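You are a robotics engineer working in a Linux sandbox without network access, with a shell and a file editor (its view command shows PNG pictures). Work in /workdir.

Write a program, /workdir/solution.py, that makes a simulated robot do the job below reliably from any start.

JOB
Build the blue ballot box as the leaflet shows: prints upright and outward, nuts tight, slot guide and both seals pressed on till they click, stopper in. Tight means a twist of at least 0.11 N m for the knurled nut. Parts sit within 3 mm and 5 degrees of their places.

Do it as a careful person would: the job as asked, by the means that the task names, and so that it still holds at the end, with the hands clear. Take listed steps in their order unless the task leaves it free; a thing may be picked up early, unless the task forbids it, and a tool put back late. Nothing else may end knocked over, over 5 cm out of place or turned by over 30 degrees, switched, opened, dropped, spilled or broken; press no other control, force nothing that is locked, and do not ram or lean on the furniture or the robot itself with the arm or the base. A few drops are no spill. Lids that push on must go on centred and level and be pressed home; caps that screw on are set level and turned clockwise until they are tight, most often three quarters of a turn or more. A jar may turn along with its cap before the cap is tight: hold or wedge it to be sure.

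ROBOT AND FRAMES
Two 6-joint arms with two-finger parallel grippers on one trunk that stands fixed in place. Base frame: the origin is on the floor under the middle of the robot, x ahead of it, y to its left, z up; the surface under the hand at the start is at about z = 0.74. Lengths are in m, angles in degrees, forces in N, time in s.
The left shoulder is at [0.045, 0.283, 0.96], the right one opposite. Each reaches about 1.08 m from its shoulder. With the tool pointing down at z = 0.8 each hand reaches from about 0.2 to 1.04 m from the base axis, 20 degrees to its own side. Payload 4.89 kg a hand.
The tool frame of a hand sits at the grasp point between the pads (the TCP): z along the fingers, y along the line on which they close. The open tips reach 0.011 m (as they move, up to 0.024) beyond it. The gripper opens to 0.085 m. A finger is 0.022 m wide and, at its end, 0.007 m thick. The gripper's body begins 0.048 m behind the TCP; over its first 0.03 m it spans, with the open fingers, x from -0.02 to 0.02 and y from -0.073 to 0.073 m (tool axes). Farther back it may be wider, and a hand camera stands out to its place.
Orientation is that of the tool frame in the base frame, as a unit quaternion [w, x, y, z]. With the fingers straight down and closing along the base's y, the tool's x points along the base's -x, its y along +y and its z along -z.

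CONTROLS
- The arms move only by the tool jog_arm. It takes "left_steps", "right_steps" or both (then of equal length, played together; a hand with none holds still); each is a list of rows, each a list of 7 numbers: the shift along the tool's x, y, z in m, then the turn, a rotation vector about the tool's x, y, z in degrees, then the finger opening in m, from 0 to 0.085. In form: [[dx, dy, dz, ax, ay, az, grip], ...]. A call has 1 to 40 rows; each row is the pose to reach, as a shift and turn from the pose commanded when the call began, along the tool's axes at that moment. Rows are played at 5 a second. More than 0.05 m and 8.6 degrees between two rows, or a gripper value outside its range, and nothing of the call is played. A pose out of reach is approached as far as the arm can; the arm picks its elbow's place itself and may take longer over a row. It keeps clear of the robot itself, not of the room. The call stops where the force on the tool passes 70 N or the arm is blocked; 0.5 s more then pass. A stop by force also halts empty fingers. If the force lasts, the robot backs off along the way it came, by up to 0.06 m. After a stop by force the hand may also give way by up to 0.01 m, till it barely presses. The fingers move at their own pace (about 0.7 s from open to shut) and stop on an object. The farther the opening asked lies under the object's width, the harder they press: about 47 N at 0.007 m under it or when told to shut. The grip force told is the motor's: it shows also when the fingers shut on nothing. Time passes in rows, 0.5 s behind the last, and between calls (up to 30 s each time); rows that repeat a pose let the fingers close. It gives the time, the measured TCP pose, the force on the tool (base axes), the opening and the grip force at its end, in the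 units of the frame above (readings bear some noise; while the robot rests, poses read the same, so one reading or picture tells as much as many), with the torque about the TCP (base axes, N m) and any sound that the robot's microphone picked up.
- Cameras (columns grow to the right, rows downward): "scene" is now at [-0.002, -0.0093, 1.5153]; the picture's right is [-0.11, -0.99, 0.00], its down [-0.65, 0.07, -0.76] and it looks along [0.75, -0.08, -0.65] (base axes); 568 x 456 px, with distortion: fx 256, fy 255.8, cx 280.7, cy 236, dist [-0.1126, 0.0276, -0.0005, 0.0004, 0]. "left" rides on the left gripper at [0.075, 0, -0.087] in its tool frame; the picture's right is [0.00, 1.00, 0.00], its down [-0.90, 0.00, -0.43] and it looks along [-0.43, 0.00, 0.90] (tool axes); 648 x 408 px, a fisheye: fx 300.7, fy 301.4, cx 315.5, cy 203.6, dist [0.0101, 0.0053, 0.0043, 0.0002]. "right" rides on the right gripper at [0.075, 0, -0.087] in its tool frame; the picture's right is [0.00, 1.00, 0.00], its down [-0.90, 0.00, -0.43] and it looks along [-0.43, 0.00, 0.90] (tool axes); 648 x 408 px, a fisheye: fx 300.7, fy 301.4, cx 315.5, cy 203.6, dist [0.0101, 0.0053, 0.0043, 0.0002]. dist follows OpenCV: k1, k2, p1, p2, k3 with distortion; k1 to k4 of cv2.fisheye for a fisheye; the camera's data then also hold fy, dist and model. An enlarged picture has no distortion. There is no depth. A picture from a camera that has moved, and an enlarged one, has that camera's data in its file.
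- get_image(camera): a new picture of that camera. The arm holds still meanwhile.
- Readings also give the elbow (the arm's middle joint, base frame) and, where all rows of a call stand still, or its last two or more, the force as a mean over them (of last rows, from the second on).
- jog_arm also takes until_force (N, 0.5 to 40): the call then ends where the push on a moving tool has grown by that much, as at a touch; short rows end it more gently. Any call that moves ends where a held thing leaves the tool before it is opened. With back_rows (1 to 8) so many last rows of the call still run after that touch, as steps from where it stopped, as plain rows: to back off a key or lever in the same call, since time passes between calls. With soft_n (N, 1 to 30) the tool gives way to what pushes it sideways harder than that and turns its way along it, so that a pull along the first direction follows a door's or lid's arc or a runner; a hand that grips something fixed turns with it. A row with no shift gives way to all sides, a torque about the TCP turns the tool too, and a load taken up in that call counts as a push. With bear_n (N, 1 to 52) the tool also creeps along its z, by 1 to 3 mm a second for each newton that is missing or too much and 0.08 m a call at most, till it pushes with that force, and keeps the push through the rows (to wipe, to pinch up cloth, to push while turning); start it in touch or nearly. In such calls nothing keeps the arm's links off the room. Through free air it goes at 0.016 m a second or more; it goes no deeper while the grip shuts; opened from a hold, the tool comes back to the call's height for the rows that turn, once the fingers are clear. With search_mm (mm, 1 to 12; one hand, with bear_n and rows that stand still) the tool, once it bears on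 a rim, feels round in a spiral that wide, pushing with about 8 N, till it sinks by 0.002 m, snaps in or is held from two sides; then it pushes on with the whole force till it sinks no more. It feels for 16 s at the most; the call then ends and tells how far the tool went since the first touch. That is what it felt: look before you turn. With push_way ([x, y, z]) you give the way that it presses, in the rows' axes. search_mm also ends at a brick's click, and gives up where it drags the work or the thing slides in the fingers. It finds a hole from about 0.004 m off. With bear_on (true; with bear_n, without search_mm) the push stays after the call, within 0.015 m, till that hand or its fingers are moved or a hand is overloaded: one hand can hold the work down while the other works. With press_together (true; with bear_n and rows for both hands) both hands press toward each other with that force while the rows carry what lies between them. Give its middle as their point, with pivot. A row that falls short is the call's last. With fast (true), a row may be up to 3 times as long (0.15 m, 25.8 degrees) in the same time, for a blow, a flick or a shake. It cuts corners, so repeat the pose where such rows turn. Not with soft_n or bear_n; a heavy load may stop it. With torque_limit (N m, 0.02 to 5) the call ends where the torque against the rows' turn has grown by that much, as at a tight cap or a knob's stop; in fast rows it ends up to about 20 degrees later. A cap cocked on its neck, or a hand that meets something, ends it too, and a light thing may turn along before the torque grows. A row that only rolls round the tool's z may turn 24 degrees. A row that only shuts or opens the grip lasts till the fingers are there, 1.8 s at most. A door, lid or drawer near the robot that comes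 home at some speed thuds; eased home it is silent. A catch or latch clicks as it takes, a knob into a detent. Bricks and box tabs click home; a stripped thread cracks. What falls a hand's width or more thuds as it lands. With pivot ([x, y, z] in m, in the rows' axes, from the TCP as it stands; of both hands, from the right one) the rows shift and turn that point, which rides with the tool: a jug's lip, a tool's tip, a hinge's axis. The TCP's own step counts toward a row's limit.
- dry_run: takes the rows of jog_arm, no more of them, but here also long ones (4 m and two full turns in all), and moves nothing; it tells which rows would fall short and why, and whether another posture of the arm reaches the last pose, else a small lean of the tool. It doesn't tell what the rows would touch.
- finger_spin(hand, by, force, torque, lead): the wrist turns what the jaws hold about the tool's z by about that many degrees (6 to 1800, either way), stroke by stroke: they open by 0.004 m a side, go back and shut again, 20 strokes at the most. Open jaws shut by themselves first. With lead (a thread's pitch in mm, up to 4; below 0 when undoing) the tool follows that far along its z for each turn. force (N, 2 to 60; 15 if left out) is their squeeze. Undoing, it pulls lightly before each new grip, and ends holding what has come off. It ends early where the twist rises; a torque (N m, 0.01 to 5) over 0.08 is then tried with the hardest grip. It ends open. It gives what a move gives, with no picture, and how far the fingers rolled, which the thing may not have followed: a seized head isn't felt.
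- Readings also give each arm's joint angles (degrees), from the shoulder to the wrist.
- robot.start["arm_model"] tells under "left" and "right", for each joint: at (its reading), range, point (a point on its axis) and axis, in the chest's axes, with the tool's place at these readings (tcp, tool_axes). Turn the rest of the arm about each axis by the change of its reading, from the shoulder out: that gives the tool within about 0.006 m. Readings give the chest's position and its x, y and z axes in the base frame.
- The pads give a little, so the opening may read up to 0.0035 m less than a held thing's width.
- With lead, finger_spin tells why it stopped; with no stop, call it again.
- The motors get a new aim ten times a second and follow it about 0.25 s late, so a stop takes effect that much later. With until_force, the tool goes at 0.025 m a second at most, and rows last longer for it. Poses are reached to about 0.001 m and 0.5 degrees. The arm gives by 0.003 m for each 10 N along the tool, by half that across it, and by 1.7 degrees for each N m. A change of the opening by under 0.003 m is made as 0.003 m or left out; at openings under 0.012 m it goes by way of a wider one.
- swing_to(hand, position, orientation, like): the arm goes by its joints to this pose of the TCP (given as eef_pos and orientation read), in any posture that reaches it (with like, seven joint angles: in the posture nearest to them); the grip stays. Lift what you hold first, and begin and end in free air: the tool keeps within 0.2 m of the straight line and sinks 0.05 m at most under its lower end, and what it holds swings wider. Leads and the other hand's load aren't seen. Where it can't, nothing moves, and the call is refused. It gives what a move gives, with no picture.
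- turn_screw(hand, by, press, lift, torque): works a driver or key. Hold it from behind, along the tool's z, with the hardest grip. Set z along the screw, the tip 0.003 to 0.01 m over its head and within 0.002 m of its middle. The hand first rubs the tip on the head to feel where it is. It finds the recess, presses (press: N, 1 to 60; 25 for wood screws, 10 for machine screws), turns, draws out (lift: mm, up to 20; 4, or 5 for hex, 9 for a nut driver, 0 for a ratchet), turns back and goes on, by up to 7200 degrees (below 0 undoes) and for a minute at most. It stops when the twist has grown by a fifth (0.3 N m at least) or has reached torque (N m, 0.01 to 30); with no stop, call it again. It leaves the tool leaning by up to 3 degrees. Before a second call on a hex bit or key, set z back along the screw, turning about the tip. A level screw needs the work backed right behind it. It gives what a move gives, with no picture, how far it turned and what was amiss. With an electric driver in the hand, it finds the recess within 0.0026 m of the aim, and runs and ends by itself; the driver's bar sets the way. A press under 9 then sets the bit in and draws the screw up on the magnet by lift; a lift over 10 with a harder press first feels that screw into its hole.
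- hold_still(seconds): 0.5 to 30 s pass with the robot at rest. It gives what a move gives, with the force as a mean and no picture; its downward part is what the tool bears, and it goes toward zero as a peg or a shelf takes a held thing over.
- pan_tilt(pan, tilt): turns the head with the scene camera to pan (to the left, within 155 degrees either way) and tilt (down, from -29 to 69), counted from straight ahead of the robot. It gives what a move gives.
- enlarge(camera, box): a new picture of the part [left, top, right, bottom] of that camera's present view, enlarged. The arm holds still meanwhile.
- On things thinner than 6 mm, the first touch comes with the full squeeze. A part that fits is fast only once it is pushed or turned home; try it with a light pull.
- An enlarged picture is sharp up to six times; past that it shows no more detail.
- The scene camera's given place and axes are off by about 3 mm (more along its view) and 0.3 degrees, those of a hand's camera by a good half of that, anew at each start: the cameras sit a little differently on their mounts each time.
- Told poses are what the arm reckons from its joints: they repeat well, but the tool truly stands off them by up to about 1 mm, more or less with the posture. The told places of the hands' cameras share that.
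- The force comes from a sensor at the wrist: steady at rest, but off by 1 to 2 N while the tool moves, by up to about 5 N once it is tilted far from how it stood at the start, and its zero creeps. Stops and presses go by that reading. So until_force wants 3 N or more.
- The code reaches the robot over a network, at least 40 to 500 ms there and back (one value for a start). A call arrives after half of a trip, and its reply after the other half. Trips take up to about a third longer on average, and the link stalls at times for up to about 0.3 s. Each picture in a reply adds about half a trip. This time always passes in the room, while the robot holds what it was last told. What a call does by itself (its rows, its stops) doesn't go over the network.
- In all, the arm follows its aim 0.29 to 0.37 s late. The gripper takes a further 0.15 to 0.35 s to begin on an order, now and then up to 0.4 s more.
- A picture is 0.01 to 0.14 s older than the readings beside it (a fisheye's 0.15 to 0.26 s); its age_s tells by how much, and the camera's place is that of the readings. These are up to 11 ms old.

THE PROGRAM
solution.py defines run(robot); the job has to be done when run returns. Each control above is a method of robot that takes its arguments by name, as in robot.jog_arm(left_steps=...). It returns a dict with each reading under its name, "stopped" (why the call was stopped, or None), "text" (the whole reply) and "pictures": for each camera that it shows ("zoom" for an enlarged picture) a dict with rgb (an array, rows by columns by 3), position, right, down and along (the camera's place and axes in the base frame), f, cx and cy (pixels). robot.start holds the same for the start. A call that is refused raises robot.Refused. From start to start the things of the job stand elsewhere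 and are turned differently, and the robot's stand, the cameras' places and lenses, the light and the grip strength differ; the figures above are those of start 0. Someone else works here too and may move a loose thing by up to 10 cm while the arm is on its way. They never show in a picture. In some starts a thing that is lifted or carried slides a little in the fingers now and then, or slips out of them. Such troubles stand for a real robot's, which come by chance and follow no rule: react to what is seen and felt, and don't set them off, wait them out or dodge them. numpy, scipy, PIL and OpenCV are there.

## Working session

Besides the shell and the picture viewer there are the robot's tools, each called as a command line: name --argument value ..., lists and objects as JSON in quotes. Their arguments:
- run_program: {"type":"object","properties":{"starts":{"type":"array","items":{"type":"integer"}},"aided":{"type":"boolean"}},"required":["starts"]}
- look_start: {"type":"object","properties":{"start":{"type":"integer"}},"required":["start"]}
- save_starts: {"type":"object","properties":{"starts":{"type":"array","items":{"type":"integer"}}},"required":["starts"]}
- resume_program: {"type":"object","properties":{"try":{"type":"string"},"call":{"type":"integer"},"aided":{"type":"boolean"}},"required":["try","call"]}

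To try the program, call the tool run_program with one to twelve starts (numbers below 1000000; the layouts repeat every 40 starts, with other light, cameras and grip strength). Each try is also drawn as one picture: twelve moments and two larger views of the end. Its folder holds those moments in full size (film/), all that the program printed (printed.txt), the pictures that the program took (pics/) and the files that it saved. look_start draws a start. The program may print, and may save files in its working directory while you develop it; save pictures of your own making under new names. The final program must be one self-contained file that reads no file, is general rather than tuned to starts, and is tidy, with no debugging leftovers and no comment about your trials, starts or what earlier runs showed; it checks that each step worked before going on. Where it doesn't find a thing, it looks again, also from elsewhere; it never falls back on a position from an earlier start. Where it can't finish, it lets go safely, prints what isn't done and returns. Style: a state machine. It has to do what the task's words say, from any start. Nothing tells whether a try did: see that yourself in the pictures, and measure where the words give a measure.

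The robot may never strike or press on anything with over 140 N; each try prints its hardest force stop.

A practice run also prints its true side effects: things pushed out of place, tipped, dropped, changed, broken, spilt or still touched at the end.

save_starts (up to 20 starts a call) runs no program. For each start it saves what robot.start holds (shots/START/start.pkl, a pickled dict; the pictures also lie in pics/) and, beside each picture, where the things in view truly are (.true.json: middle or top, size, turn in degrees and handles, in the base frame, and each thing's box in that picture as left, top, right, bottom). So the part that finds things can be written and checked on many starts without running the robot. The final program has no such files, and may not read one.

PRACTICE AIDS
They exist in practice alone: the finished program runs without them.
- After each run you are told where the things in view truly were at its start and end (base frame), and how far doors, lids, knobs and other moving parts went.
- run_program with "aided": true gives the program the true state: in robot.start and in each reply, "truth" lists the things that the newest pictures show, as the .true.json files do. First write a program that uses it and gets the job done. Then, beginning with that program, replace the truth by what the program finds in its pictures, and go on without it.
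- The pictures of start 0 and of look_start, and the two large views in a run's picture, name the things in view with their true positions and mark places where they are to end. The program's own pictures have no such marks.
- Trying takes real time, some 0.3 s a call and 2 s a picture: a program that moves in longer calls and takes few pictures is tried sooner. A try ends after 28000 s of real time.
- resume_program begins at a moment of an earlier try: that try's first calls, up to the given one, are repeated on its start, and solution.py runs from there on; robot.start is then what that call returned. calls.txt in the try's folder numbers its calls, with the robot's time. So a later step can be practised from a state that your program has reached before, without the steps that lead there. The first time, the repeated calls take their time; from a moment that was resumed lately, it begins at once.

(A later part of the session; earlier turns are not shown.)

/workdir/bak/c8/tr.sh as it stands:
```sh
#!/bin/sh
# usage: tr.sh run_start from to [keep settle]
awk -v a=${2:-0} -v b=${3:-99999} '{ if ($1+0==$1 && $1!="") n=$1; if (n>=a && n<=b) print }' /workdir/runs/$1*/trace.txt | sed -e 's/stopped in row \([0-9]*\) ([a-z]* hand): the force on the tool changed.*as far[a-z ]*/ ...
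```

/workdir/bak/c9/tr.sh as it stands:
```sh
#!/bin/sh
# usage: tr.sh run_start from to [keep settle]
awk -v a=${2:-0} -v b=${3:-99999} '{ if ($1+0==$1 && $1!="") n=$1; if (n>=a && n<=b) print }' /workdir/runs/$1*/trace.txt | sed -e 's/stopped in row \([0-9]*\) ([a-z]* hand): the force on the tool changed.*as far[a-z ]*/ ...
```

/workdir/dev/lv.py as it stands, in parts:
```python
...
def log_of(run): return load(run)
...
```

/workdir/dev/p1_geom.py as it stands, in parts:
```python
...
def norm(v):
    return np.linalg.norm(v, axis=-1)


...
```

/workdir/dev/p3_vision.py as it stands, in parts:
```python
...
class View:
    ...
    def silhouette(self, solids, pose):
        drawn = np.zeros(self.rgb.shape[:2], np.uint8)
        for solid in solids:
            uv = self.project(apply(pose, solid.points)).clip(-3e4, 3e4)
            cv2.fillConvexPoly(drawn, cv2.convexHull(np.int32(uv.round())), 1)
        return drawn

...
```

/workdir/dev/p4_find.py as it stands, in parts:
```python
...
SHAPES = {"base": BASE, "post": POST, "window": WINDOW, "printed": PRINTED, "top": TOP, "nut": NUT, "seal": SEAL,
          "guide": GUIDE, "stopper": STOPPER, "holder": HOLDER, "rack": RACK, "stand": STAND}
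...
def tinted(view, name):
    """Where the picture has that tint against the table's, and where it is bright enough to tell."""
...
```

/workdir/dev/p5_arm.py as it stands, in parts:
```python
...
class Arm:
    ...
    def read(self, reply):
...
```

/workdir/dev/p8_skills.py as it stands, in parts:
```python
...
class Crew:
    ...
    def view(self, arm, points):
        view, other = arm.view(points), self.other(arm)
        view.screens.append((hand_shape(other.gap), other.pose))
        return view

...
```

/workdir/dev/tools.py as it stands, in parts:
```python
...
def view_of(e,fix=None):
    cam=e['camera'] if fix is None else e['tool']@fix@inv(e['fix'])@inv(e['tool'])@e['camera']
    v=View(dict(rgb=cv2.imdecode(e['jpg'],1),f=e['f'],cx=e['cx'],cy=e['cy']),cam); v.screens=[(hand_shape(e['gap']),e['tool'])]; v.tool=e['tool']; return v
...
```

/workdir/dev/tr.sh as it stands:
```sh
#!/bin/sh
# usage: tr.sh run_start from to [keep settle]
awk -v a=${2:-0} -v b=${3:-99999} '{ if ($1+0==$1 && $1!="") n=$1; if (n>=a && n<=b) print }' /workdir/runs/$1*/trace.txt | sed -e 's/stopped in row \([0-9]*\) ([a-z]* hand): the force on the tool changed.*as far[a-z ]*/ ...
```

View /tmp/m.png

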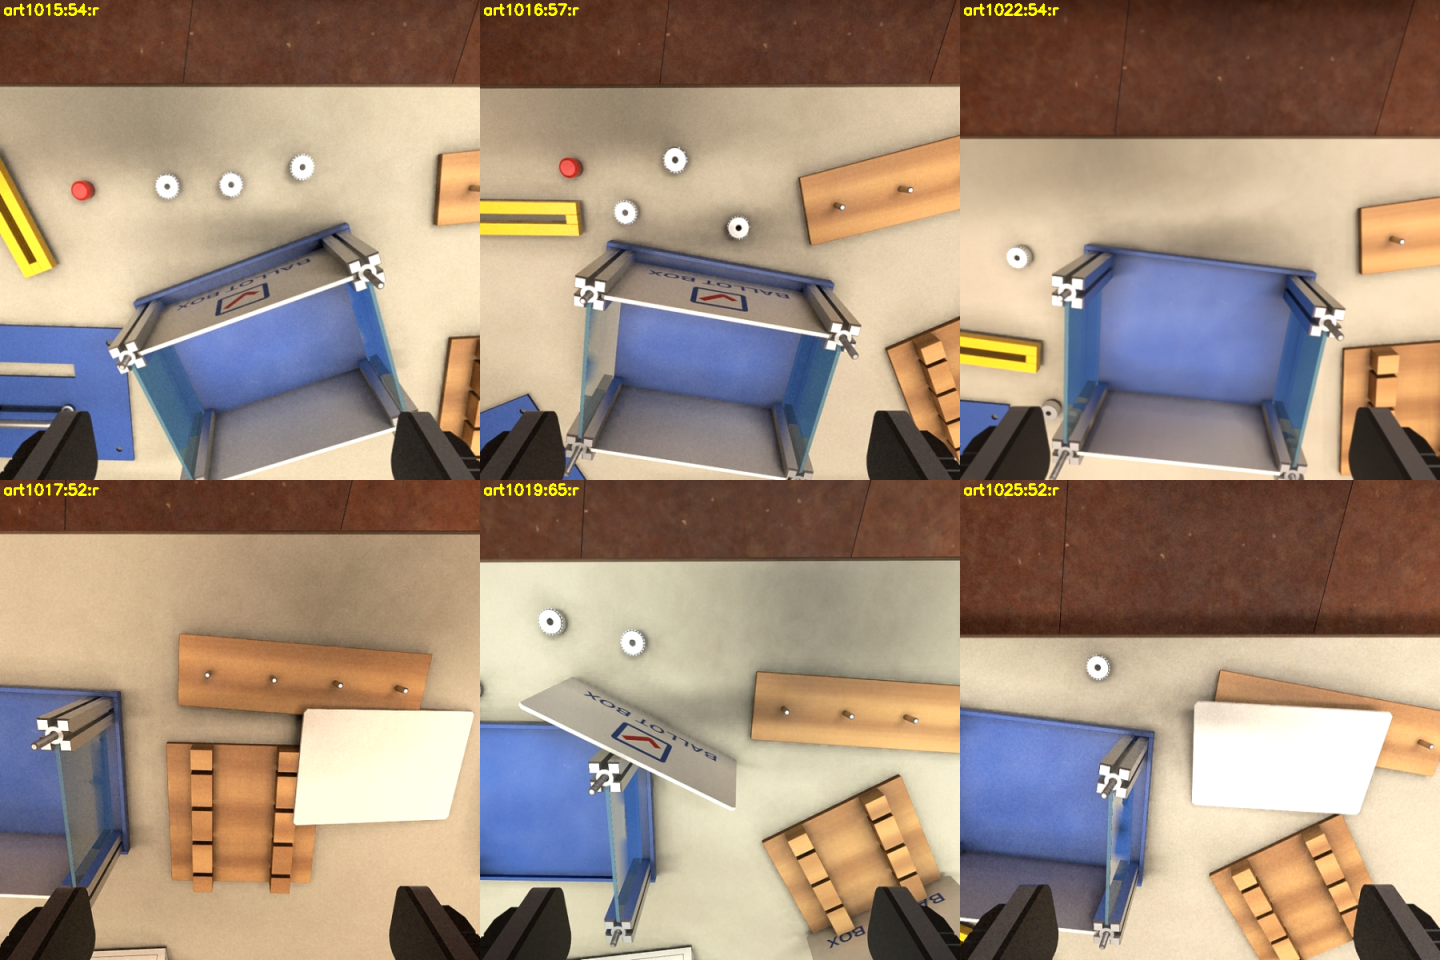

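```bash
cd /workdir && cat dev/p3_vision.py
```

```text
# ---------------------------------------------------------------- pictures

def camera_of(picture):
    T = at(*picture["position"])
    axes = np.stack([picture[k] for k in ("right", "down", "along")], 1)
    T[:3, :3] = Rotation.from_matrix(axes).as_matrix()
    return T


class View:
    """An enlarged picture, with the camera's pose and what may hide things in it."""

    def __init__(self, picture, camera):
        self.rgb = picture["rgb"].astype(np.float32)
        self.smooth = cv2.GaussianBlur(self.rgb, (0, 0), 0.8)
        self.f = picture["f"]
        self.centre = np.array([picture["cx"], picture["cy"]])
        self.size = np.array(self.rgb.shape[1::-1])
        self.camera = camera
        self.screens, self.fields = [], {}
        self.heeded = np.ones(self.rgb.shape[:2], np.float32)
        grain = (self.rgb - self.smooth)[::3, ::3]
        self.faint = max(0.9, 0.6 * float(np.median(norm(grain))))

    @property
    def eye(self):
        return self.camera[:3, 3]

    def project(self, points):
        local = (points - self.eye) @ self.camera[:3, :3]
        return local[..., :2] / np.maximum(local[..., 2:], 1e-3) * self.f + self.centre

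    def inside(self, uv, border=0):
        return ((uv >= border) & (uv <= self.size - 1 - border)).all(-1)

    def on_level(self, uv, z):
        """Where the sight lines through these pixels meet the height z."""
        flat = (np.asarray(uv, float) - self.centre) / self.f
        rays = np.concatenate([flat, np.ones_like(flat[..., :1])], -1) @ self.camera[:3, :3].T
        return self.eye + rays * (z - self.eye[2]) / rays[..., 2:]

    def pixel(self, point):
        """The size of a pixel at that point."""
        return float((point - self.eye) @ self.camera[:3, 2]) / self.f

    def edge_field(self, blur):
        """Strength and direction of the edges, as a doubled angle, spread over blur pixels."""
        if 0 not in self.fields:
            gx = cv2.Sobel(self.smooth, cv2.CV_32F, 1, 0) / 8
            gy = cv2.Sobel(self.smooth, cv2.CV_32F, 0, 1) / 8
            xx, yy, xy = (gx * gx).sum(2), (gy * gy).sum(2), (gx * gy).sum(2)
            self.fields[0] = np.dstack([xx - yy, 2 * xy]) / (xx + yy + (3 * self.faint) ** 2)[..., None]
        blur = max(1, round(blur))
        if blur not in self.fields:
            self.fields[blur] = cv2.GaussianBlur(self.fields[0], (0, 0), blur)
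        return self.fields[blur]

    def silhouette(self, solids, pose):
        drawn = np.zeros(self.rgb.shape[:2], np.uint8)
        for solid in solids:
            uv = self.project(apply(pose, solid.points)).clip(-3e4, 3e4)
            cv2.fillConvexPoly(drawn, cv2.convexHull(np.int32(uv.round())), 1)
        return drawn

    def unexplained(self, slabs, bodies, edge):
        """Where the picture shows neither the table's edge, nor the rims of these slabs, nor these bodies."""
        v, u = np.indices(self.rgb.shape[:2])
        known = np.uint8(np.abs(self.on_level(np.dstack([u, v]), TABLE)[..., 0] - edge) < 4 * MM)
        layers = [(*item, True) for item in slabs] + [(*item, False) for item in bodies + self.screens]
        for shape, pose, slab in sorted(layers, key=lambda layer: apply(layer[1], layer[0].points)[:, 2].max()):
            known[self.silhouette(shape.solids, pose) > 0] = not slab
            if slab:
                u, v = np.int32(self.project(apply(pose, outline(self, shape, pose, (), 2.0)[0]))).T
                known[v, u] = 1
        return cv2.distanceTransform(1 - known, cv2.DIST_L2, 3) > 5

    def only(self, heeded):
        """A copy that is blind to edges outside this mask."""
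        blank = copy.copy(self)
        blank.heeded = np.float32(heeded)
        blank.screens, blank.fields = [], {0: self.edge_field(1) * blank.heeded[..., None]}
        return blank


def hidden(points, eye, screens, grow=0.0):
    """Which points are hidden from the eye by these pairs of shape and pose."""
    out = np.zeros(len(points), bool)
    for shape, pose in screens:
        local = apply(inv(pose), points), apply(inv(pose), eye)
        for solid in shape.solids:
            out |= solid.hides(*local, grow)
    return out


def sample(image, uv):
    """The image's values at pixel places given as rows by columns by 2."""
    batches = np.split(uv.astype(np.float32), range(30000, len(uv), 30000))
    return np.concatenate([cv2.remap(image, batch[..., 0], batch[..., 1], cv2.INTER_LINEAR) for batch in batches])


def outline(view, shape, pose, screens, spacing=5.0):
    """Points and directions along the shape's visible edges, in its own frame."""
    eye = apply(inv(pose), view.eye)
    pieces = [s.edges(eye) for s in shape.solids if s.sharp] + [(line[:-1], line[1:]) for line in shape.lines]
    a, b = (np.vstack(p) for p in zip(*pieces))
    length = norm(view.project(apply(pose, a)) - view.project(apply(pose, b))).clip(0, 3000)
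    ends = np.cumsum(length)
    marks = np.arange(spacing / 2, ends[-1], spacing)
    k = np.searchsorted(ends, marks)
    points = b[k] - (b - a)[k] * ((ends[k] - marks) / length[k])[:, None]
    ways = unit(b - a)[k]
    keep = view.inside(view.project(apply(pose, points)), 4)
    points, ways = points[keep], ways[keep]
    placed = apply(pose, points)
    keep = ~hidden(placed, view.eye, [(shape, pose)], -0.05 * MM)
    keep &= ~hidden(placed, view.eye, view.screens + list(screens), 0.7 * MM)
    return points[keep], ways[keep]


def across(view, pose, points, ways):
    """Pixel places of edge points, and the directions across the edges there."""
    uv = view.project(apply(pose, points))
    along = unit(view.project(apply(pose, points + ways * 1e-4)) - uv)
    return uv, along[:, ::-1] * [1, -1]


def edge_offsets(view, uv, normals, reach):
    """How far along each normal the likeliest edge lies; nan where there is none."""
    steps = np.arange(-np.ceil(reach) - 2, np.ceil(reach) + 2.1, 0.5)
    line = uv[:, None] + normals[:, None] * steps[:, None]
    side = (normals[:, ::-1] * [1, -1])[:, None]
    profile = sum(sample(view.smooth, line + side * k) for k in (-2, -1, 0, 1, 2)) / 5
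    slope = norm(profile[:, 4:] - profile[:, :-4]) / 2
    slope[~view.inside(line[:, 2:-2], 3) | (sample(view.heeded, line[:, 2:-2]) < 0.5)] = 0
    before, here, after = slope[:, :-2], slope[:, 1:-1], slope[:, 2:]
    steps = steps[3:-3]
    peak = (here >= before) & (here > after) & (here > view.faint) & (before * after > 0)
    merit = peak * np.sqrt(here) * np.exp(-(steps / reach) ** 2)
    rows, k = np.arange(len(uv)), merit.argmax(1)
    bend = (before - 2 * here + after)[rows, k]
    fine = 0.25 * (before - after)[rows, k] / np.minimum(bend, -1e-6)
    return np.where(peak[rows, k], steps[k] + fine, np.nan)


def refine(views, shape, pose, spread, screens=(), reach=6.0, prior=None):
    """Fits the shape's pose to the edges; also gives the share of its edges that were seen.

    spread tells how far the pose may be from the prior, along and about the shape's axes.
    """
    prior = pose if prior is None else prior
    spread = np.asarray(spread, float)
    probes = np.array([nudge(s) for s in np.diag([1e-5] * 3 + [5e-3] * 3)])
    share, expected = 0.0, sum(len(outline(view, shape, prior, screens)[0]) for view in views)
    for span in (reach, reach, 0.7 * reach, 0.5 * reach, 2.5, 2.0, 2.0):
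        span = max(span, 2.0)
        found, total = [], 0
        for view in views:
            points, ways = outline(view, shape, pose, screens)
            if len(points):
                uv, normals = across(view, pose, points, ways)
                offset = edge_offsets(view, uv, normals, span)
                ok = np.isfinite(offset)
                found.append((view, points[ok], normals[ok], uv[ok] + normals[ok] * offset[ok, None]))
                total += len(points)
        if sum(len(f[1]) for f in found) < 8:
            return pose, 0.0

        def misses(T):
            return np.concatenate([((v.project(apply(T, p)) - goal) * n).sum(1) for v, p, n, goal in found])

        for _ in range(3):
            miss = misses(pose)
            slope = np.stack([(misses(pose @ P) - miss) for P in probes], 1) / ([1e-5] * 3 + [5e-3] * 3)
            weight = 1 / (1 + (miss / (0.3 * span)) ** 2) ** 2 * min(1.0, 150 / len(miss))
            off = inv(prior) @ pose
            drift = np.concatenate([off[:3, 3], rotvec_of(off)]) / spread
            J = slope * spread
            step = np.linalg.solve(J.T @ (J * weight[:, None]) + np.eye(6), -J.T @ (weight * miss) - drift)
            pose = pose @ nudge(step * spread)
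        share = float((np.abs(misses(pose)) < 1.0).sum()) / max(total, 0.8 * expected, 30)
    return pose, share


def rank(view, shape, poses, screens, blur, count=250):
    """Scores poses that are much like the middle one by how well the edges follow the shape at so many points."""
    points, ways = outline(view, shape, poses[len(poses) // 2], screens)
    if not len(points):
        return np.zeros(len(poses))
    pick = np.linspace(0, len(points) - 1, min(len(points), count)).astype(int)
    points, ways = points[pick], ways[pick]
    turn, shift = poses[:, :3, :3].transpose(0, 2, 1), poses[:, None, :3, 3]
    uv = view.project(points @ turn + shift)
    u, v = np.moveaxis(unit(view.project((points + ways * 1e-4) @ turn + shift) - uv), -1, 0)
    field = sample(view.edge_field(blur), uv)
    return (field[..., 0] * (v * v - u * u) - field[..., 1] * 2 * u * v).mean(1)


def likeliest(view, shape, pose, spread, screens, tries):
    """The best places on a grid within twice the spread of that pose, and its pitch in pixels."""
    points = outline(view, shape, pose, screens)[0]
    if not len(points):
        return [], 0.0
    uv = view.project(apply(pose, points))
    travel = np.array([np.percentile(norm(view.project(apply(pose @ nudge(2 * s), points)) - uv), 80)
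                       for s in np.diag(spread)])
    pitch = 2.5
    while np.prod(2 * np.round(travel / pitch) + 1) > 5000:
        pitch *= 1.1
    counts = np.round(travel / pitch).astype(int)
    cells = np.array(list(itertools.product(*[range(-n, n + 1) for n in counts])))
    poses = pose @ nudges(cells * 2 * spread / np.maximum(counts, 1))
    score = rank(view, shape, poses, screens, pitch / 2)
    best = []
    while len(best) < tries and np.isfinite(score.max()):
        best.append(poses[score.argmax()])
        score[np.abs(cells - cells[score.argmax()]).max(1) < 2] = -np.inf
    return best, pitch


def anneal(views, shape, pose, spread, blur):
    """Searches at random round the pose, narrowing round by round on what agrees best with all the views."""
    random, middle, best = np.random.default_rng(0), at(*shape.middle), pose[None]
    for scale in 0.72 ** np.arange(8):
        steps = nudges(random.normal(size=(1000, 6)) * spread * scale)
        poses = np.insert(best[random.integers(len(best), size=1000)] @ middle @ steps @ inv(middle), 500, best[0], 0)
        scores = sum(rank(view, shape, poses, (), blur * max(scale, 0.3), 100) for view in views)
        best = poses[np.argsort(-scores)[:30]]
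    return best[0]


def locate(views, shape, pose, spread, screens=(), tries=4):
    """Searches for the shape within twice the spread of that pose, and fits it."""
    spread = np.asarray(spread, float)
    best = pose, 0.0
    for free in (np.ones(6), [1, 1, 0, 0, 0, 0], [1, 0, 1, 0, 0, 0]):
        starts, pitch = likeliest(views[0], shape, best[0], spread * free, screens, tries)
        fits = [refine(views, shape, T, spread, screens, 1.2 * pitch, pose) for T in starts]
        best, tries = max([best] + fits, key=lambda fit: fit[1]), 1
    return best
```

```bash
cd /workdir && grep -n -B1 -A14 "^25[1-9] jog\|^260 jog" runs/032_start1021/texts.txt | grep -E "jog_arm|left_eef|left_elbow|stopped|heard|reach|left_joint|left_contact" | cut -c1-210 | head -50; grep -B3 "row 4 steps" runs/032_start1022/trace.txt | cut -c1-220; grep -B3 TROUBLE runs/032_start1026/trace.txt | tail -4 | cut -c1-220;  grep -B2 TROUBLE runs/032_start1023/trace.txt | tail -11 | cut -c1-160
```

```text
4714:252 jog_arm {'right_steps': (19, [-0.1326, 0.2338, -0.0875, 31.2911, 18.0659, 116.7799, 0.085])}
4716-left_eef_pos: [0.4507, 0.4999, 1.05]
4718-left_contact_force: [0.3, -0.1, 0.7]
4723-left_joint angles: [-31.2, -14.8, 0.0, 116.4, 101.6, 90.0, -31.1]
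4724-left_elbow: [-0.0292, 0.3579, 1.3709]
4739:253 jog_arm {'left_steps': (20, [-0.0568, -0.7436, 0.2047, -31.7405, -24.8669, 67.0688, 0.0227])}
4741-left_eef_pos: [0.5085, -0.2433, 0.8441]
4743-left_contact_force: [0.7, 1.7, 0.6]
4747-left_joint angles: [56.6, 51.3, 0.0, 71.4, 134.9, 126.2, -17.2]
4748-left_elbow: [0.2371, 0.1391, 1.2262]
4762:254 jog_arm {'left_steps': (6, [-0.1425, -0.059, 0.0122, -7.0629, -0.2015, 3.1133, 0.0227])}
4764-left_eef_pos: [0.5204, -0.3924, 0.8035]
4766-left_contact_force: [0.7, 1.2, 0.7]
4771-left_joint angles: [62.6, 80.3, 0.0, 20.7, 111.3, 134.1, -14.3]
4772-left_elbow: [0.247, 0.045, 1.0319]
4790:256 jog_arm {'left_steps': (10, [-0.0002, -0.0006, 0.07, -0.0238, 0.0956, 0.0249, 0.0227]), 'until_force': 6}
4792-left_eef_pos: [0.5674, -0.3775, 0.7543]
4794-left_contact_force: [0.7, 1.6, 0.7]
4798-left_joint angles: [59.6, 87.1, 0.0, 14.6, 114.5, 133.8, -18.4]
4799-left_elbow: [0.269, 0.0512, 0.9819]
4813:257 jog_arm {'left_steps': (2, [0.0, 0.0, 0.0, 0.0, 0.0, 0.0, 0.0])}
4815-left_eef_pos: [0.5672, -0.3781, 0.7582]
4817-left_contact_force: [1.3, 1.2, 5.5]
4822-left_joint angles: [59.9, 87.3, 0.0, 14.4, 115.0, 135.5, -18.4]
4823-left_elbow: [0.267, 0.0488, 0.98]
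4838:258 jog_arm {'left_steps': (17, [0.0001, 0.0637, -0.0636, 0.0, 0.0, 0.0, 0.0])}
4840-left_eef_pos: [0.5673, -0.378, 0.8464]
4842-left_contact_force: [2.3, 1.9, 3.2]
4847-left_joint angles: [59.8, 80.2, 0.0, 16.0, 109.3, 134.8, -18.5]
4848-left_elbow: [0.2649, 0.0551, 1.0332]
4863:259 jog_arm {'left_steps': (2, [0.0005, -0.0028, -0.0002, 1.2844, -0.0646, 0.0017, 0.0])}
4865-left_eef_pos: [0.5659, -0.3784, 0.8456]
4867-left_contact_force: [2.5, 2.4, 4.6]
4871-left_joint angles: [59.7, 79.9, 0.0, 16.1, 108.9, 133.9, -18.2]
4872-left_elbow: [0.2649, 0.0549, 1.0351]
4886:260 jog_arm {'left_steps': (16, [0.0112, 0.091, -0.0944, -0.3902, 0.0708, -0.12, 0.0])}
4888-left_eef_pos: [0.565, -0.377, 0.8548]
4890-left_contact_force: [1.1, 1.2, 1.8]
4894-left_joint angles: [59.5, 78.7, 0.0, 16.7, 107.8, 132.8, -18.1]
4895-left_elbow: [0.2659, 0.057, 1.0439]
4896-left hand out of reach, approached as far as the arm can: row 2 (row 2: the arm would meet the other arm; short by 0.007 m and 0.0 degrees)
 317 1078.0   tow 0.6497 -0.3506 0.7413 yaw -96.22 lean 90.04
 320 1102.2      ! right row 3 (right hand): touch [0.1 0.8 3.9] z 0.7892 gap 0.0409
 321 1103.4      ! right row 3 (right hand): the held thing left the tool [1.  0.7 0.6] z 0.7879 gap 0.04
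 321 1103.4 TROUBLE row 4 steps farther than a row can; nothing moved | _answer < call < call < play < drag < tow < take_up < pass_panel < passing < fetch < fit < fit_next < step
 130  335.7   stand_by left window at 0.7078 0.1142 0.7522 yaw -147.34 lean 94.85 tilt 65 spare 15
 132  355.1    see v37 window [0.89] [-0.1 -0.  -0. ] [-0.1 -0.1 -0.1]
 134  361.9   pinch -> gap 0.0095
 136  370.4 TROUBLE the left hand has no free way | go < present < pass_panel < passing < fetch < fit < fit_next < step
 146  367.6   stand_by left window at 0.8532 0.0921 0.7480 yaw -85.55 lean 0.00 tilt 40 spare 14
 148  369.7    see v42 window [0.61, 0.74] [ 9.  -2.2  0.1] [-0.   0.3  3. ]
 148  369.7 TROUBLE the window has been moved | update < stand_by < lift < pick < _armed_pick < take_up < pass_panel < passing < fetch < fit < fit_next < step
--
 177  433.5   stand_by left printed at 0.8891 0.0949 0.7480 yaw -85.55 lean 0.00 tilt 40 spare 14
 179  436.4    see v50 printed [0.5, 0.91] [ 9.4 -4.6 -0. ] [-0.   0.1  3.5]
 179  436.4 TROUBLE the printed has been moved | update < stand_by < lift < pick < _armed_pick < take_up < pass_panel < passing < fetch < fit < fit_next < step
--
 210  507.3   stand_by left printed at 0.9250 0.0977 0.7480 yaw -85.55 lean 0.00 tilt 40 spare 14
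 212  510.7    see v58 printed [0.44, 0.79] [ 9.6 -5.7  0.1] [0.  0.2 3.6]
 212  510.7 TROUBLE the printed has been moved | update < stand_by < lift < pick < _armed_pick < take_up < pass_panel < passing < fetch < fit < fit_next < step
```

View /workdir/runs/032_start1021/film.png

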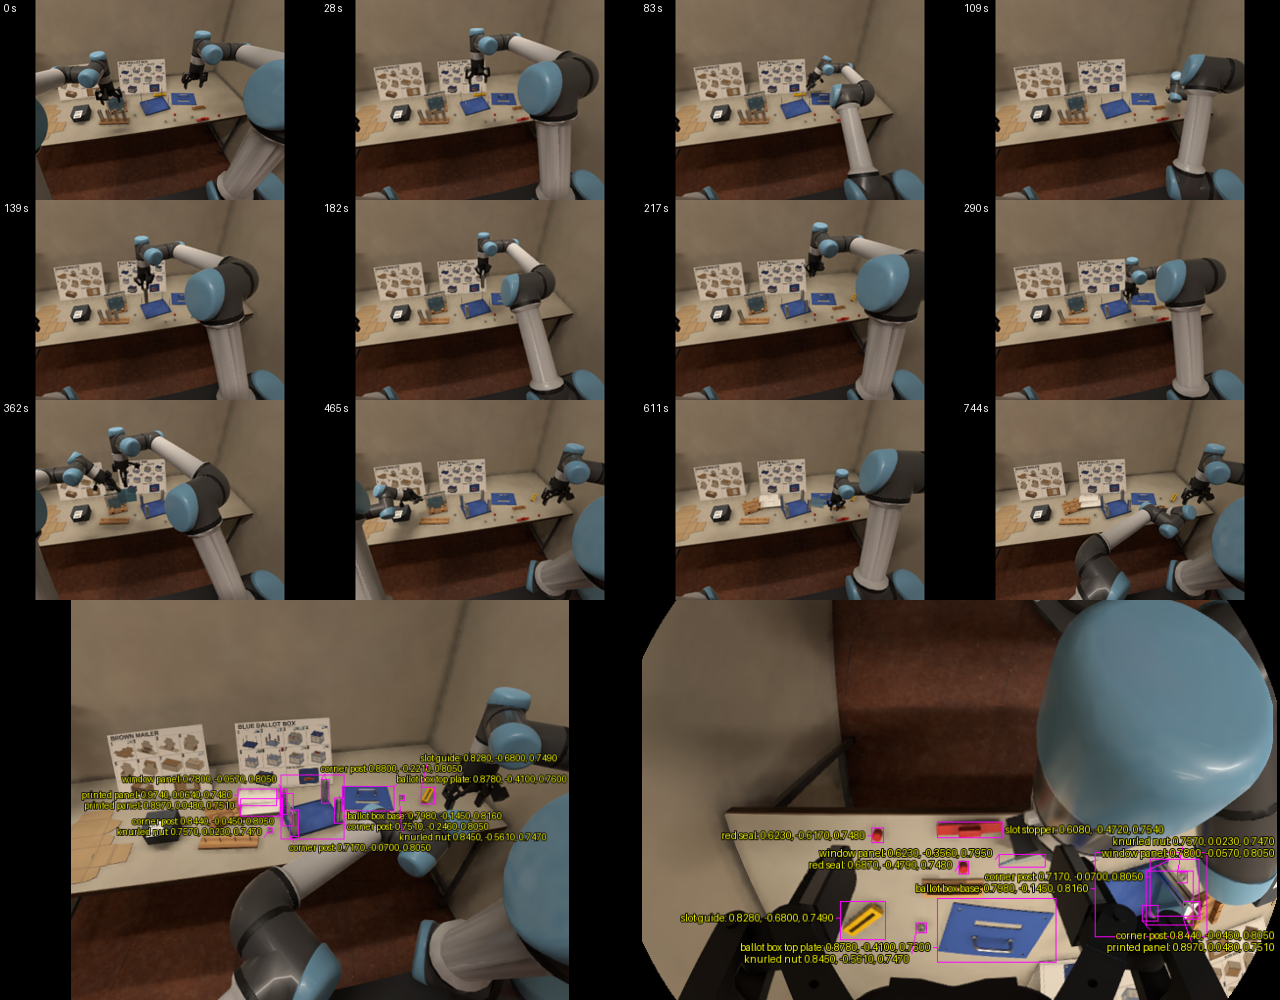

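```bash
cd /workdir && dev/tr.sh 032_start1021 150 202 | cut -c1-170; OMP_NUM_THREADS=1 python3 dev/lv.py 032_start1021:46:r 032_start1021:47:r 032_start1021:50:r 032_start1021:51 032_start1021:52 032_start1021:53 && python3 -c "
import cv2; im=cv2.imread('/tmp/m.png'); cv2.imwrite('/tmp/m.png', cv2.resize(im,None,fx=0.7,fy=0.7,interpolation=cv2.INTER_AREA))"
```

```text
 150 376.4 see v42 other [0.8, 0.8] [-0.1 0.3 -0. ] [-0.2 -0. -0.1]
 152 380.3 see v43 other [0.84] [-0.1 0.1 -0.1] [0.1 0. -0.1]
 152 380.3 see v43 other [] [0.3 0.1 -1.3] [0. -0. 0.]
 157 396.3 ! right row 7 (right hand): touch [-0.5 0.2 0.3] z 0.8635 gap 0.0027
 157 396.3 insert -> [-0.2 -0. 0.2] [0.2 -0. -0.1] f [-0.5 0.2 0.3]
 160 399.7 see v44 window [] [0.2 -0. -0.2] [-0. 0.1 -0.1]
 160 399.7 == RACK wall 834 cpu 118
 160 399.7 == PANELS wall 834 cpu 118
 160 399.7 stand_by left window at 0.8609 0.1574 0.7480 yaw -83.38 lean 0.00 tilt 40 spare 14
 162 402.3 see v45 window [0.85, 0.86] [0.4 0.2 -0. ] [0. -0. -0.1]
 164 409.1 pinch -> gap 0.0033
 165 410.8 ! left row 6 (left hand): the held thing left the tool [0.2 -1. 0.4] z 0.8970 gap 0.0
 165 410.8 TROUBLE the window has left the fingers | check_load < arrive < shift < lift < pick < _armed_pick < take_up < pass_panel < passing < fetch < fit < fit_next < s
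 165 410.8 == RECOVER wall 848 cpu 119
 168 418.2 find_again window
 168 418.2 hunt window [0.8613 0.1576]
 171 426.1 fallen window ['v46'] hints 20 1.12 0.9275 0.1493 0.7425 yaw -88.61 lean 29.48 cpu 11.8
 171 426.1 inspect window 0.9275 0.1493 0.7425 yaw -88.61 lean 29.48
 178 451.0 fallen window ['v47', 'v48', 'v49'] hints 1 0.49 0.8513 0.1557 0.7479 yaw 97.03 lean 8.21 cpu 10.6
 178 451.0 inspect -> 0.8513 0.1557 0.7479 yaw 97.03 lean 8.21
 178 451.0 hunt -> 0.8513 0.1557 0.7479 yaw 97.03 lean 8.21
 178 451.0 == RACK wall 909 cpu 142
 178 451.0 == PANELS wall 909 cpu 142
 178 451.0 stand_by left window at 0.8513 0.1557 0.7479 yaw 97.03 lean 8.21 tilt 48 spare 15
 180 465.1 see v50 window [0.46, 0.9] [8. 5.1 0.1] [2.1 -4.5 -0.2]
 180 465.1 TROUBLE the window has been moved | update < stand_by < take_up < pass_panel < passing < fetch < fit < fit_next < step
 180 465.1 == RECOVER wall 923 cpu 144
 183 474.0 == RACK wall 985 cpu 189
 183 474.0 == PANELS wall 985 cpu 189
 184 507.6 stand_by left window at 0.8593 0.1607 0.7479 yaw 96.80 lean 3.38 tilt 45 spare 11
 186 511.2 see v52 window [0.95] [0.9 -0.4 0.3] [-0.2 -0.2 -0. ]
 188 517.7 pinch -> gap 0.0036
 192 528.2 see v53 other [0.93] [-0.5 -0.4 2. ] [-0.2 0.2 0.6]
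 192 528.2 present -> 0.0010 0.7121 0.0493 0.9217 yaw -89.55 lean 0.22
 194 532.9 see v54 other [0.98] [0.7 0. -0. ] [0. 0.2 0.2]
 196 538.1 pinch -> gap 0.0027
 200 547.9 ! right heard: thud [-0.9 -0.2 -0.5] z 1.0446 gap 0.0147
 200 547.9 DROPPED window row 11 of 18 0.8155 -0.2321 0.9320 yaw -168.43 lean 0.15
 202 550.8 TROUBLE the window has left the fingers | check_load < _dropping_travel < go < align < fit < fit_next < step
 202 550.8 == RECOVER wall 1088 cpu 192
```

View /tmp/m.png

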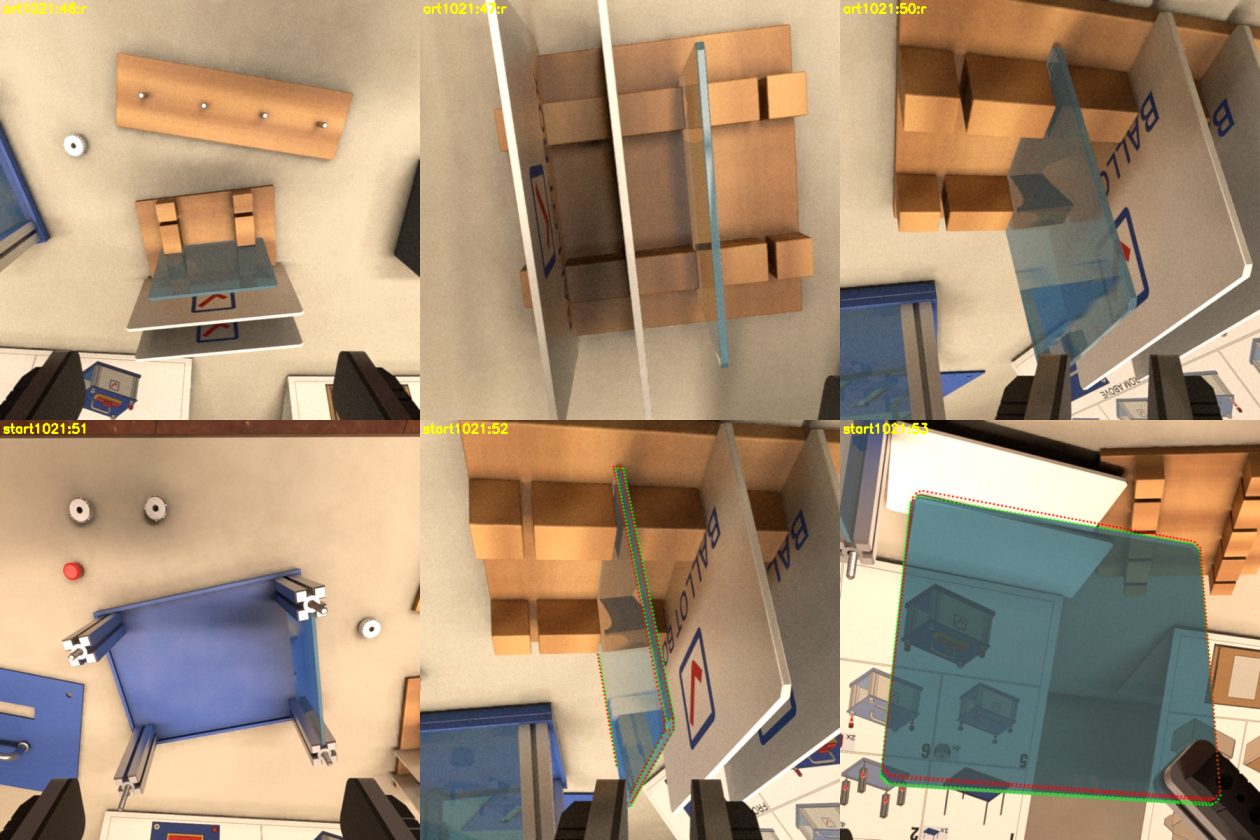

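```bash
cd /workdir && cat dev/fs.py; cat > /tmp/c.py <<'P'
import sys; sys.argv=['x']
exec(open('/workdir/dev/lv.py').read())
def rel(view):
    logs = np.log(view.smooth + 2)
    ratios, light = logs[..., ::2] - logs[..., 1:2], view.smooth.max(2)
    plain = (norm(ratios - [0.11, -0.18]) < 0.15) & (light > 60)
    return ratios-np.median(ratios[plain],0), light/np.median(light[plain])
def stats(run,i,kind,T,lab=''):
    v=view_of(log_of(run)[i]); r,l=rel(v); m=cv2.erode(v.silhouette(SHAPES[kind].solids,T),np.ones((9,9)))>0
    if m.sum()<200: return
    print(run[-4:],i,kind,lab,'R',np.percentile(r[m][:,0],[15,50,85]).round(2),'B',np.percentile(r[m][:,1],[15,50,85]).round(2),'L',np.percentile(l[m],[15,50,85]).round(2),'teal %.2f'%tinted(v,'teal')[0][m].mean())
for run,views,k in (('032_start1015',[54,55,56,57],55),('032_start1016',[57,58,59,60],58),('032_start1017',[52,56,57,58],56),('032_start1021',[55,56,57,58],56),('032_start1021',[46,47,48,49],47),('029_start143',[0,1,2,3],1),('028_start104',[0,1,2,3],1)):
    f=log_of(run)[k]['fallen'][0]
    for i in views: stats(run,i,f['kind'],f['pose'])
P
OMP_NUM_THREADS=1 python3 /tmp/c.py
```

```text
# usage: fs.py kind nviews(1|3) part parts : re-runs logged find_fallen calls; results in /tmp/fs_KIND_N_part.pkl
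import sys; args=sys.argv[1:]; sys.argv=['x']
exec(open('/workdir/dev/lf.py').read())
import glob,time
kinds,nv,part,parts=args[0].split(','),int(args[1]),int(args[2]),int(args[3]); runs=args[4:] or ['026','027']
cases=[]
for d in sorted(sum([glob.glob('/workdir/runs/%s*'%r) for r in runs],[])):
    run=d.split('/')[-1]
    for i,e in enumerate(log_of(run)):
        for k,f in enumerate(e.get('fallen',[])):
            if f['kind'] in kinds and (len(f['views'])>1)==(nv>1): cases.append((run,i,k))
out=[]
for run,i,k in cases[part::parts]:
    f,views,b=fcase(run,i,k); t0=time.process_time()
    pose,w=b.find_fallen(f['kind'],views,f['hints'],f['mirages']); s=SHAPES[f['kind']]
    d=norm(apply(pose,s.middle)-apply(f['pose'],s.middle))*1000 if pose is not None and f['pose'] is not None else -1
    print('%s:%d:%d'%(run,i,k),f['kind'],'old %.2f new %.2f moved %.0f lean %d>%d cpu %d'%(f['weight'],w,d,lean_of(f['pose']) if f['pose'] is not None else -1,lean_of(pose) if pose is not None else -1,time.process_time()-t0),flush=True)
    out.append((run,i,k,pose,w))
pickle.dump(out,open('/tmp/fs_%d.pkl'%part,'wb'))
1015 54 printed  R [-0.01  0.02  0.03] B [0.   0.03 0.12] L [0.51 0.7  0.74] teal 0.00
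1015 55 printed  R [-0.03 -0.02 -0.02] B [0.05 0.07 0.08] L [1.02 1.21 1.42] teal 0.00
1015 56 printed  R [-0.28 -0.07 -0.01] B [0.1  0.25 0.39] L [0.41 0.58 0.66] teal 0.16
1015 57 printed  R [-0.03  0.02  0.04] B [-0.02 -0.    0.19] L [0.42 0.67 0.73] teal 0.00
1016 57 printed  R [-0.02  0.01  0.03] B [0.03 0.06 0.14] L [0.57 0.78 0.82] teal 0.00
1016 58 printed  R [-0.02  0.01  0.02] B [0.05 0.08 0.11] L [0.74 0.87 1.14] teal 0.00
1016 59 printed  R [-0.02  0.02  0.04] B [0.   0.02 0.14] L [0.54 0.8  0.85] teal 0.00
1016 60 printed  R [-0.01  0.04  0.07] B [-0.03  0.01  0.18] L [0.47 0.73 0.82] teal 0.00
1017 52 printed  R [-0.04 -0.03 -0.03] B [0.07 0.08 0.08] L [1.35 1.44 1.47] teal 0.00
1017 56 printed  R [-0.03 -0.02 -0.01] B [0.04 0.06 0.07] L [0.99 1.16 1.38] teal 0.00
1017 57 printed  R [-0.04 -0.04 -0.03] B [0.07 0.08 0.09] L [1.36 1.39 1.41] teal 0.00
1017 58 printed  R [-0.04 -0.03 -0.02] B [0.07 0.07 0.08] L [1.28 1.35 1.37] teal 0.00
1021 55 window  R [-0.36 -0.32 -0.31] B [0.24 0.29 0.3 ] L [0.64 0.66 0.69] teal 1.00
1021 56 window  R [-0.38 -0.33 -0.3 ] B [0.25 0.26 0.28] L [0.64 0.68 0.74] teal 1.00
1021 57 window  R [-0.36 -0.31 -0.3 ] B [0.24 0.29 0.3 ] L [0.63 0.66 0.7 ] teal 0.97
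1021 58 window  R [-0.37 -0.33 -0.31] B [0.23 0.28 0.3 ] L [0.57 0.58 0.6 ] teal 1.00
1021 46 window  R [-0.16 -0.09  0.04] B [-0.    0.09  0.13] L [0.4  0.43 0.52] teal 0.26
1021 47 window  R [-0.32 -0.27 -0.16] B [0.16 0.17 0.21] L [0.7  0.78 1.07] teal 1.00
1021 48 window  R [-0.11  0.06  0.16] B [-0.23 -0.09  0.07] L [0.44 0.61 0.78] teal 0.13
1021 49 window  R [-0.31  0.16  0.19] B [-0.26 -0.22  0.18] L [0.68 0.73 0.79] teal 0.33
t143 0 window  R [-0.37 -0.35 -0.34] B [0.25 0.25 0.26] L [0.77 0.78 0.79] teal 0.99
t143 1 window  R [-0.39 -0.37 -0.34] B [0.24 0.25 0.26] L [0.84 0.85 0.87] teal 1.00
t143 2 window  R [-0.39 -0.38 -0.34] B [0.23 0.26 0.26] L [0.91 0.95 0.98] teal 0.87
t143 3 window  R [-0.36 -0.35 -0.33] B [0.24 0.25 0.26] L [0.72 0.74 0.75] teal 0.96
t104 0 window  R [-0.37 -0.35 -0.12] B [0.19 0.23 0.24] L [0.72 0.74 1.47] teal 0.76
t104 1 window  R [-0.39 -0.38 -0.36] B [0.24 0.25 0.26] L [0.8  0.81 0.83] teal 0.95
t104 2 window  R [-0.38 -0.34 -0.33] B [0.22 0.23 0.24] L [0.65 0.68 0.69] teal 1.00
t104 3 window  R [-0.38 -0.36 -0.34] B [0.22 0.24 0.25] L [0.71 0.72 0.73] teal 1.00
```

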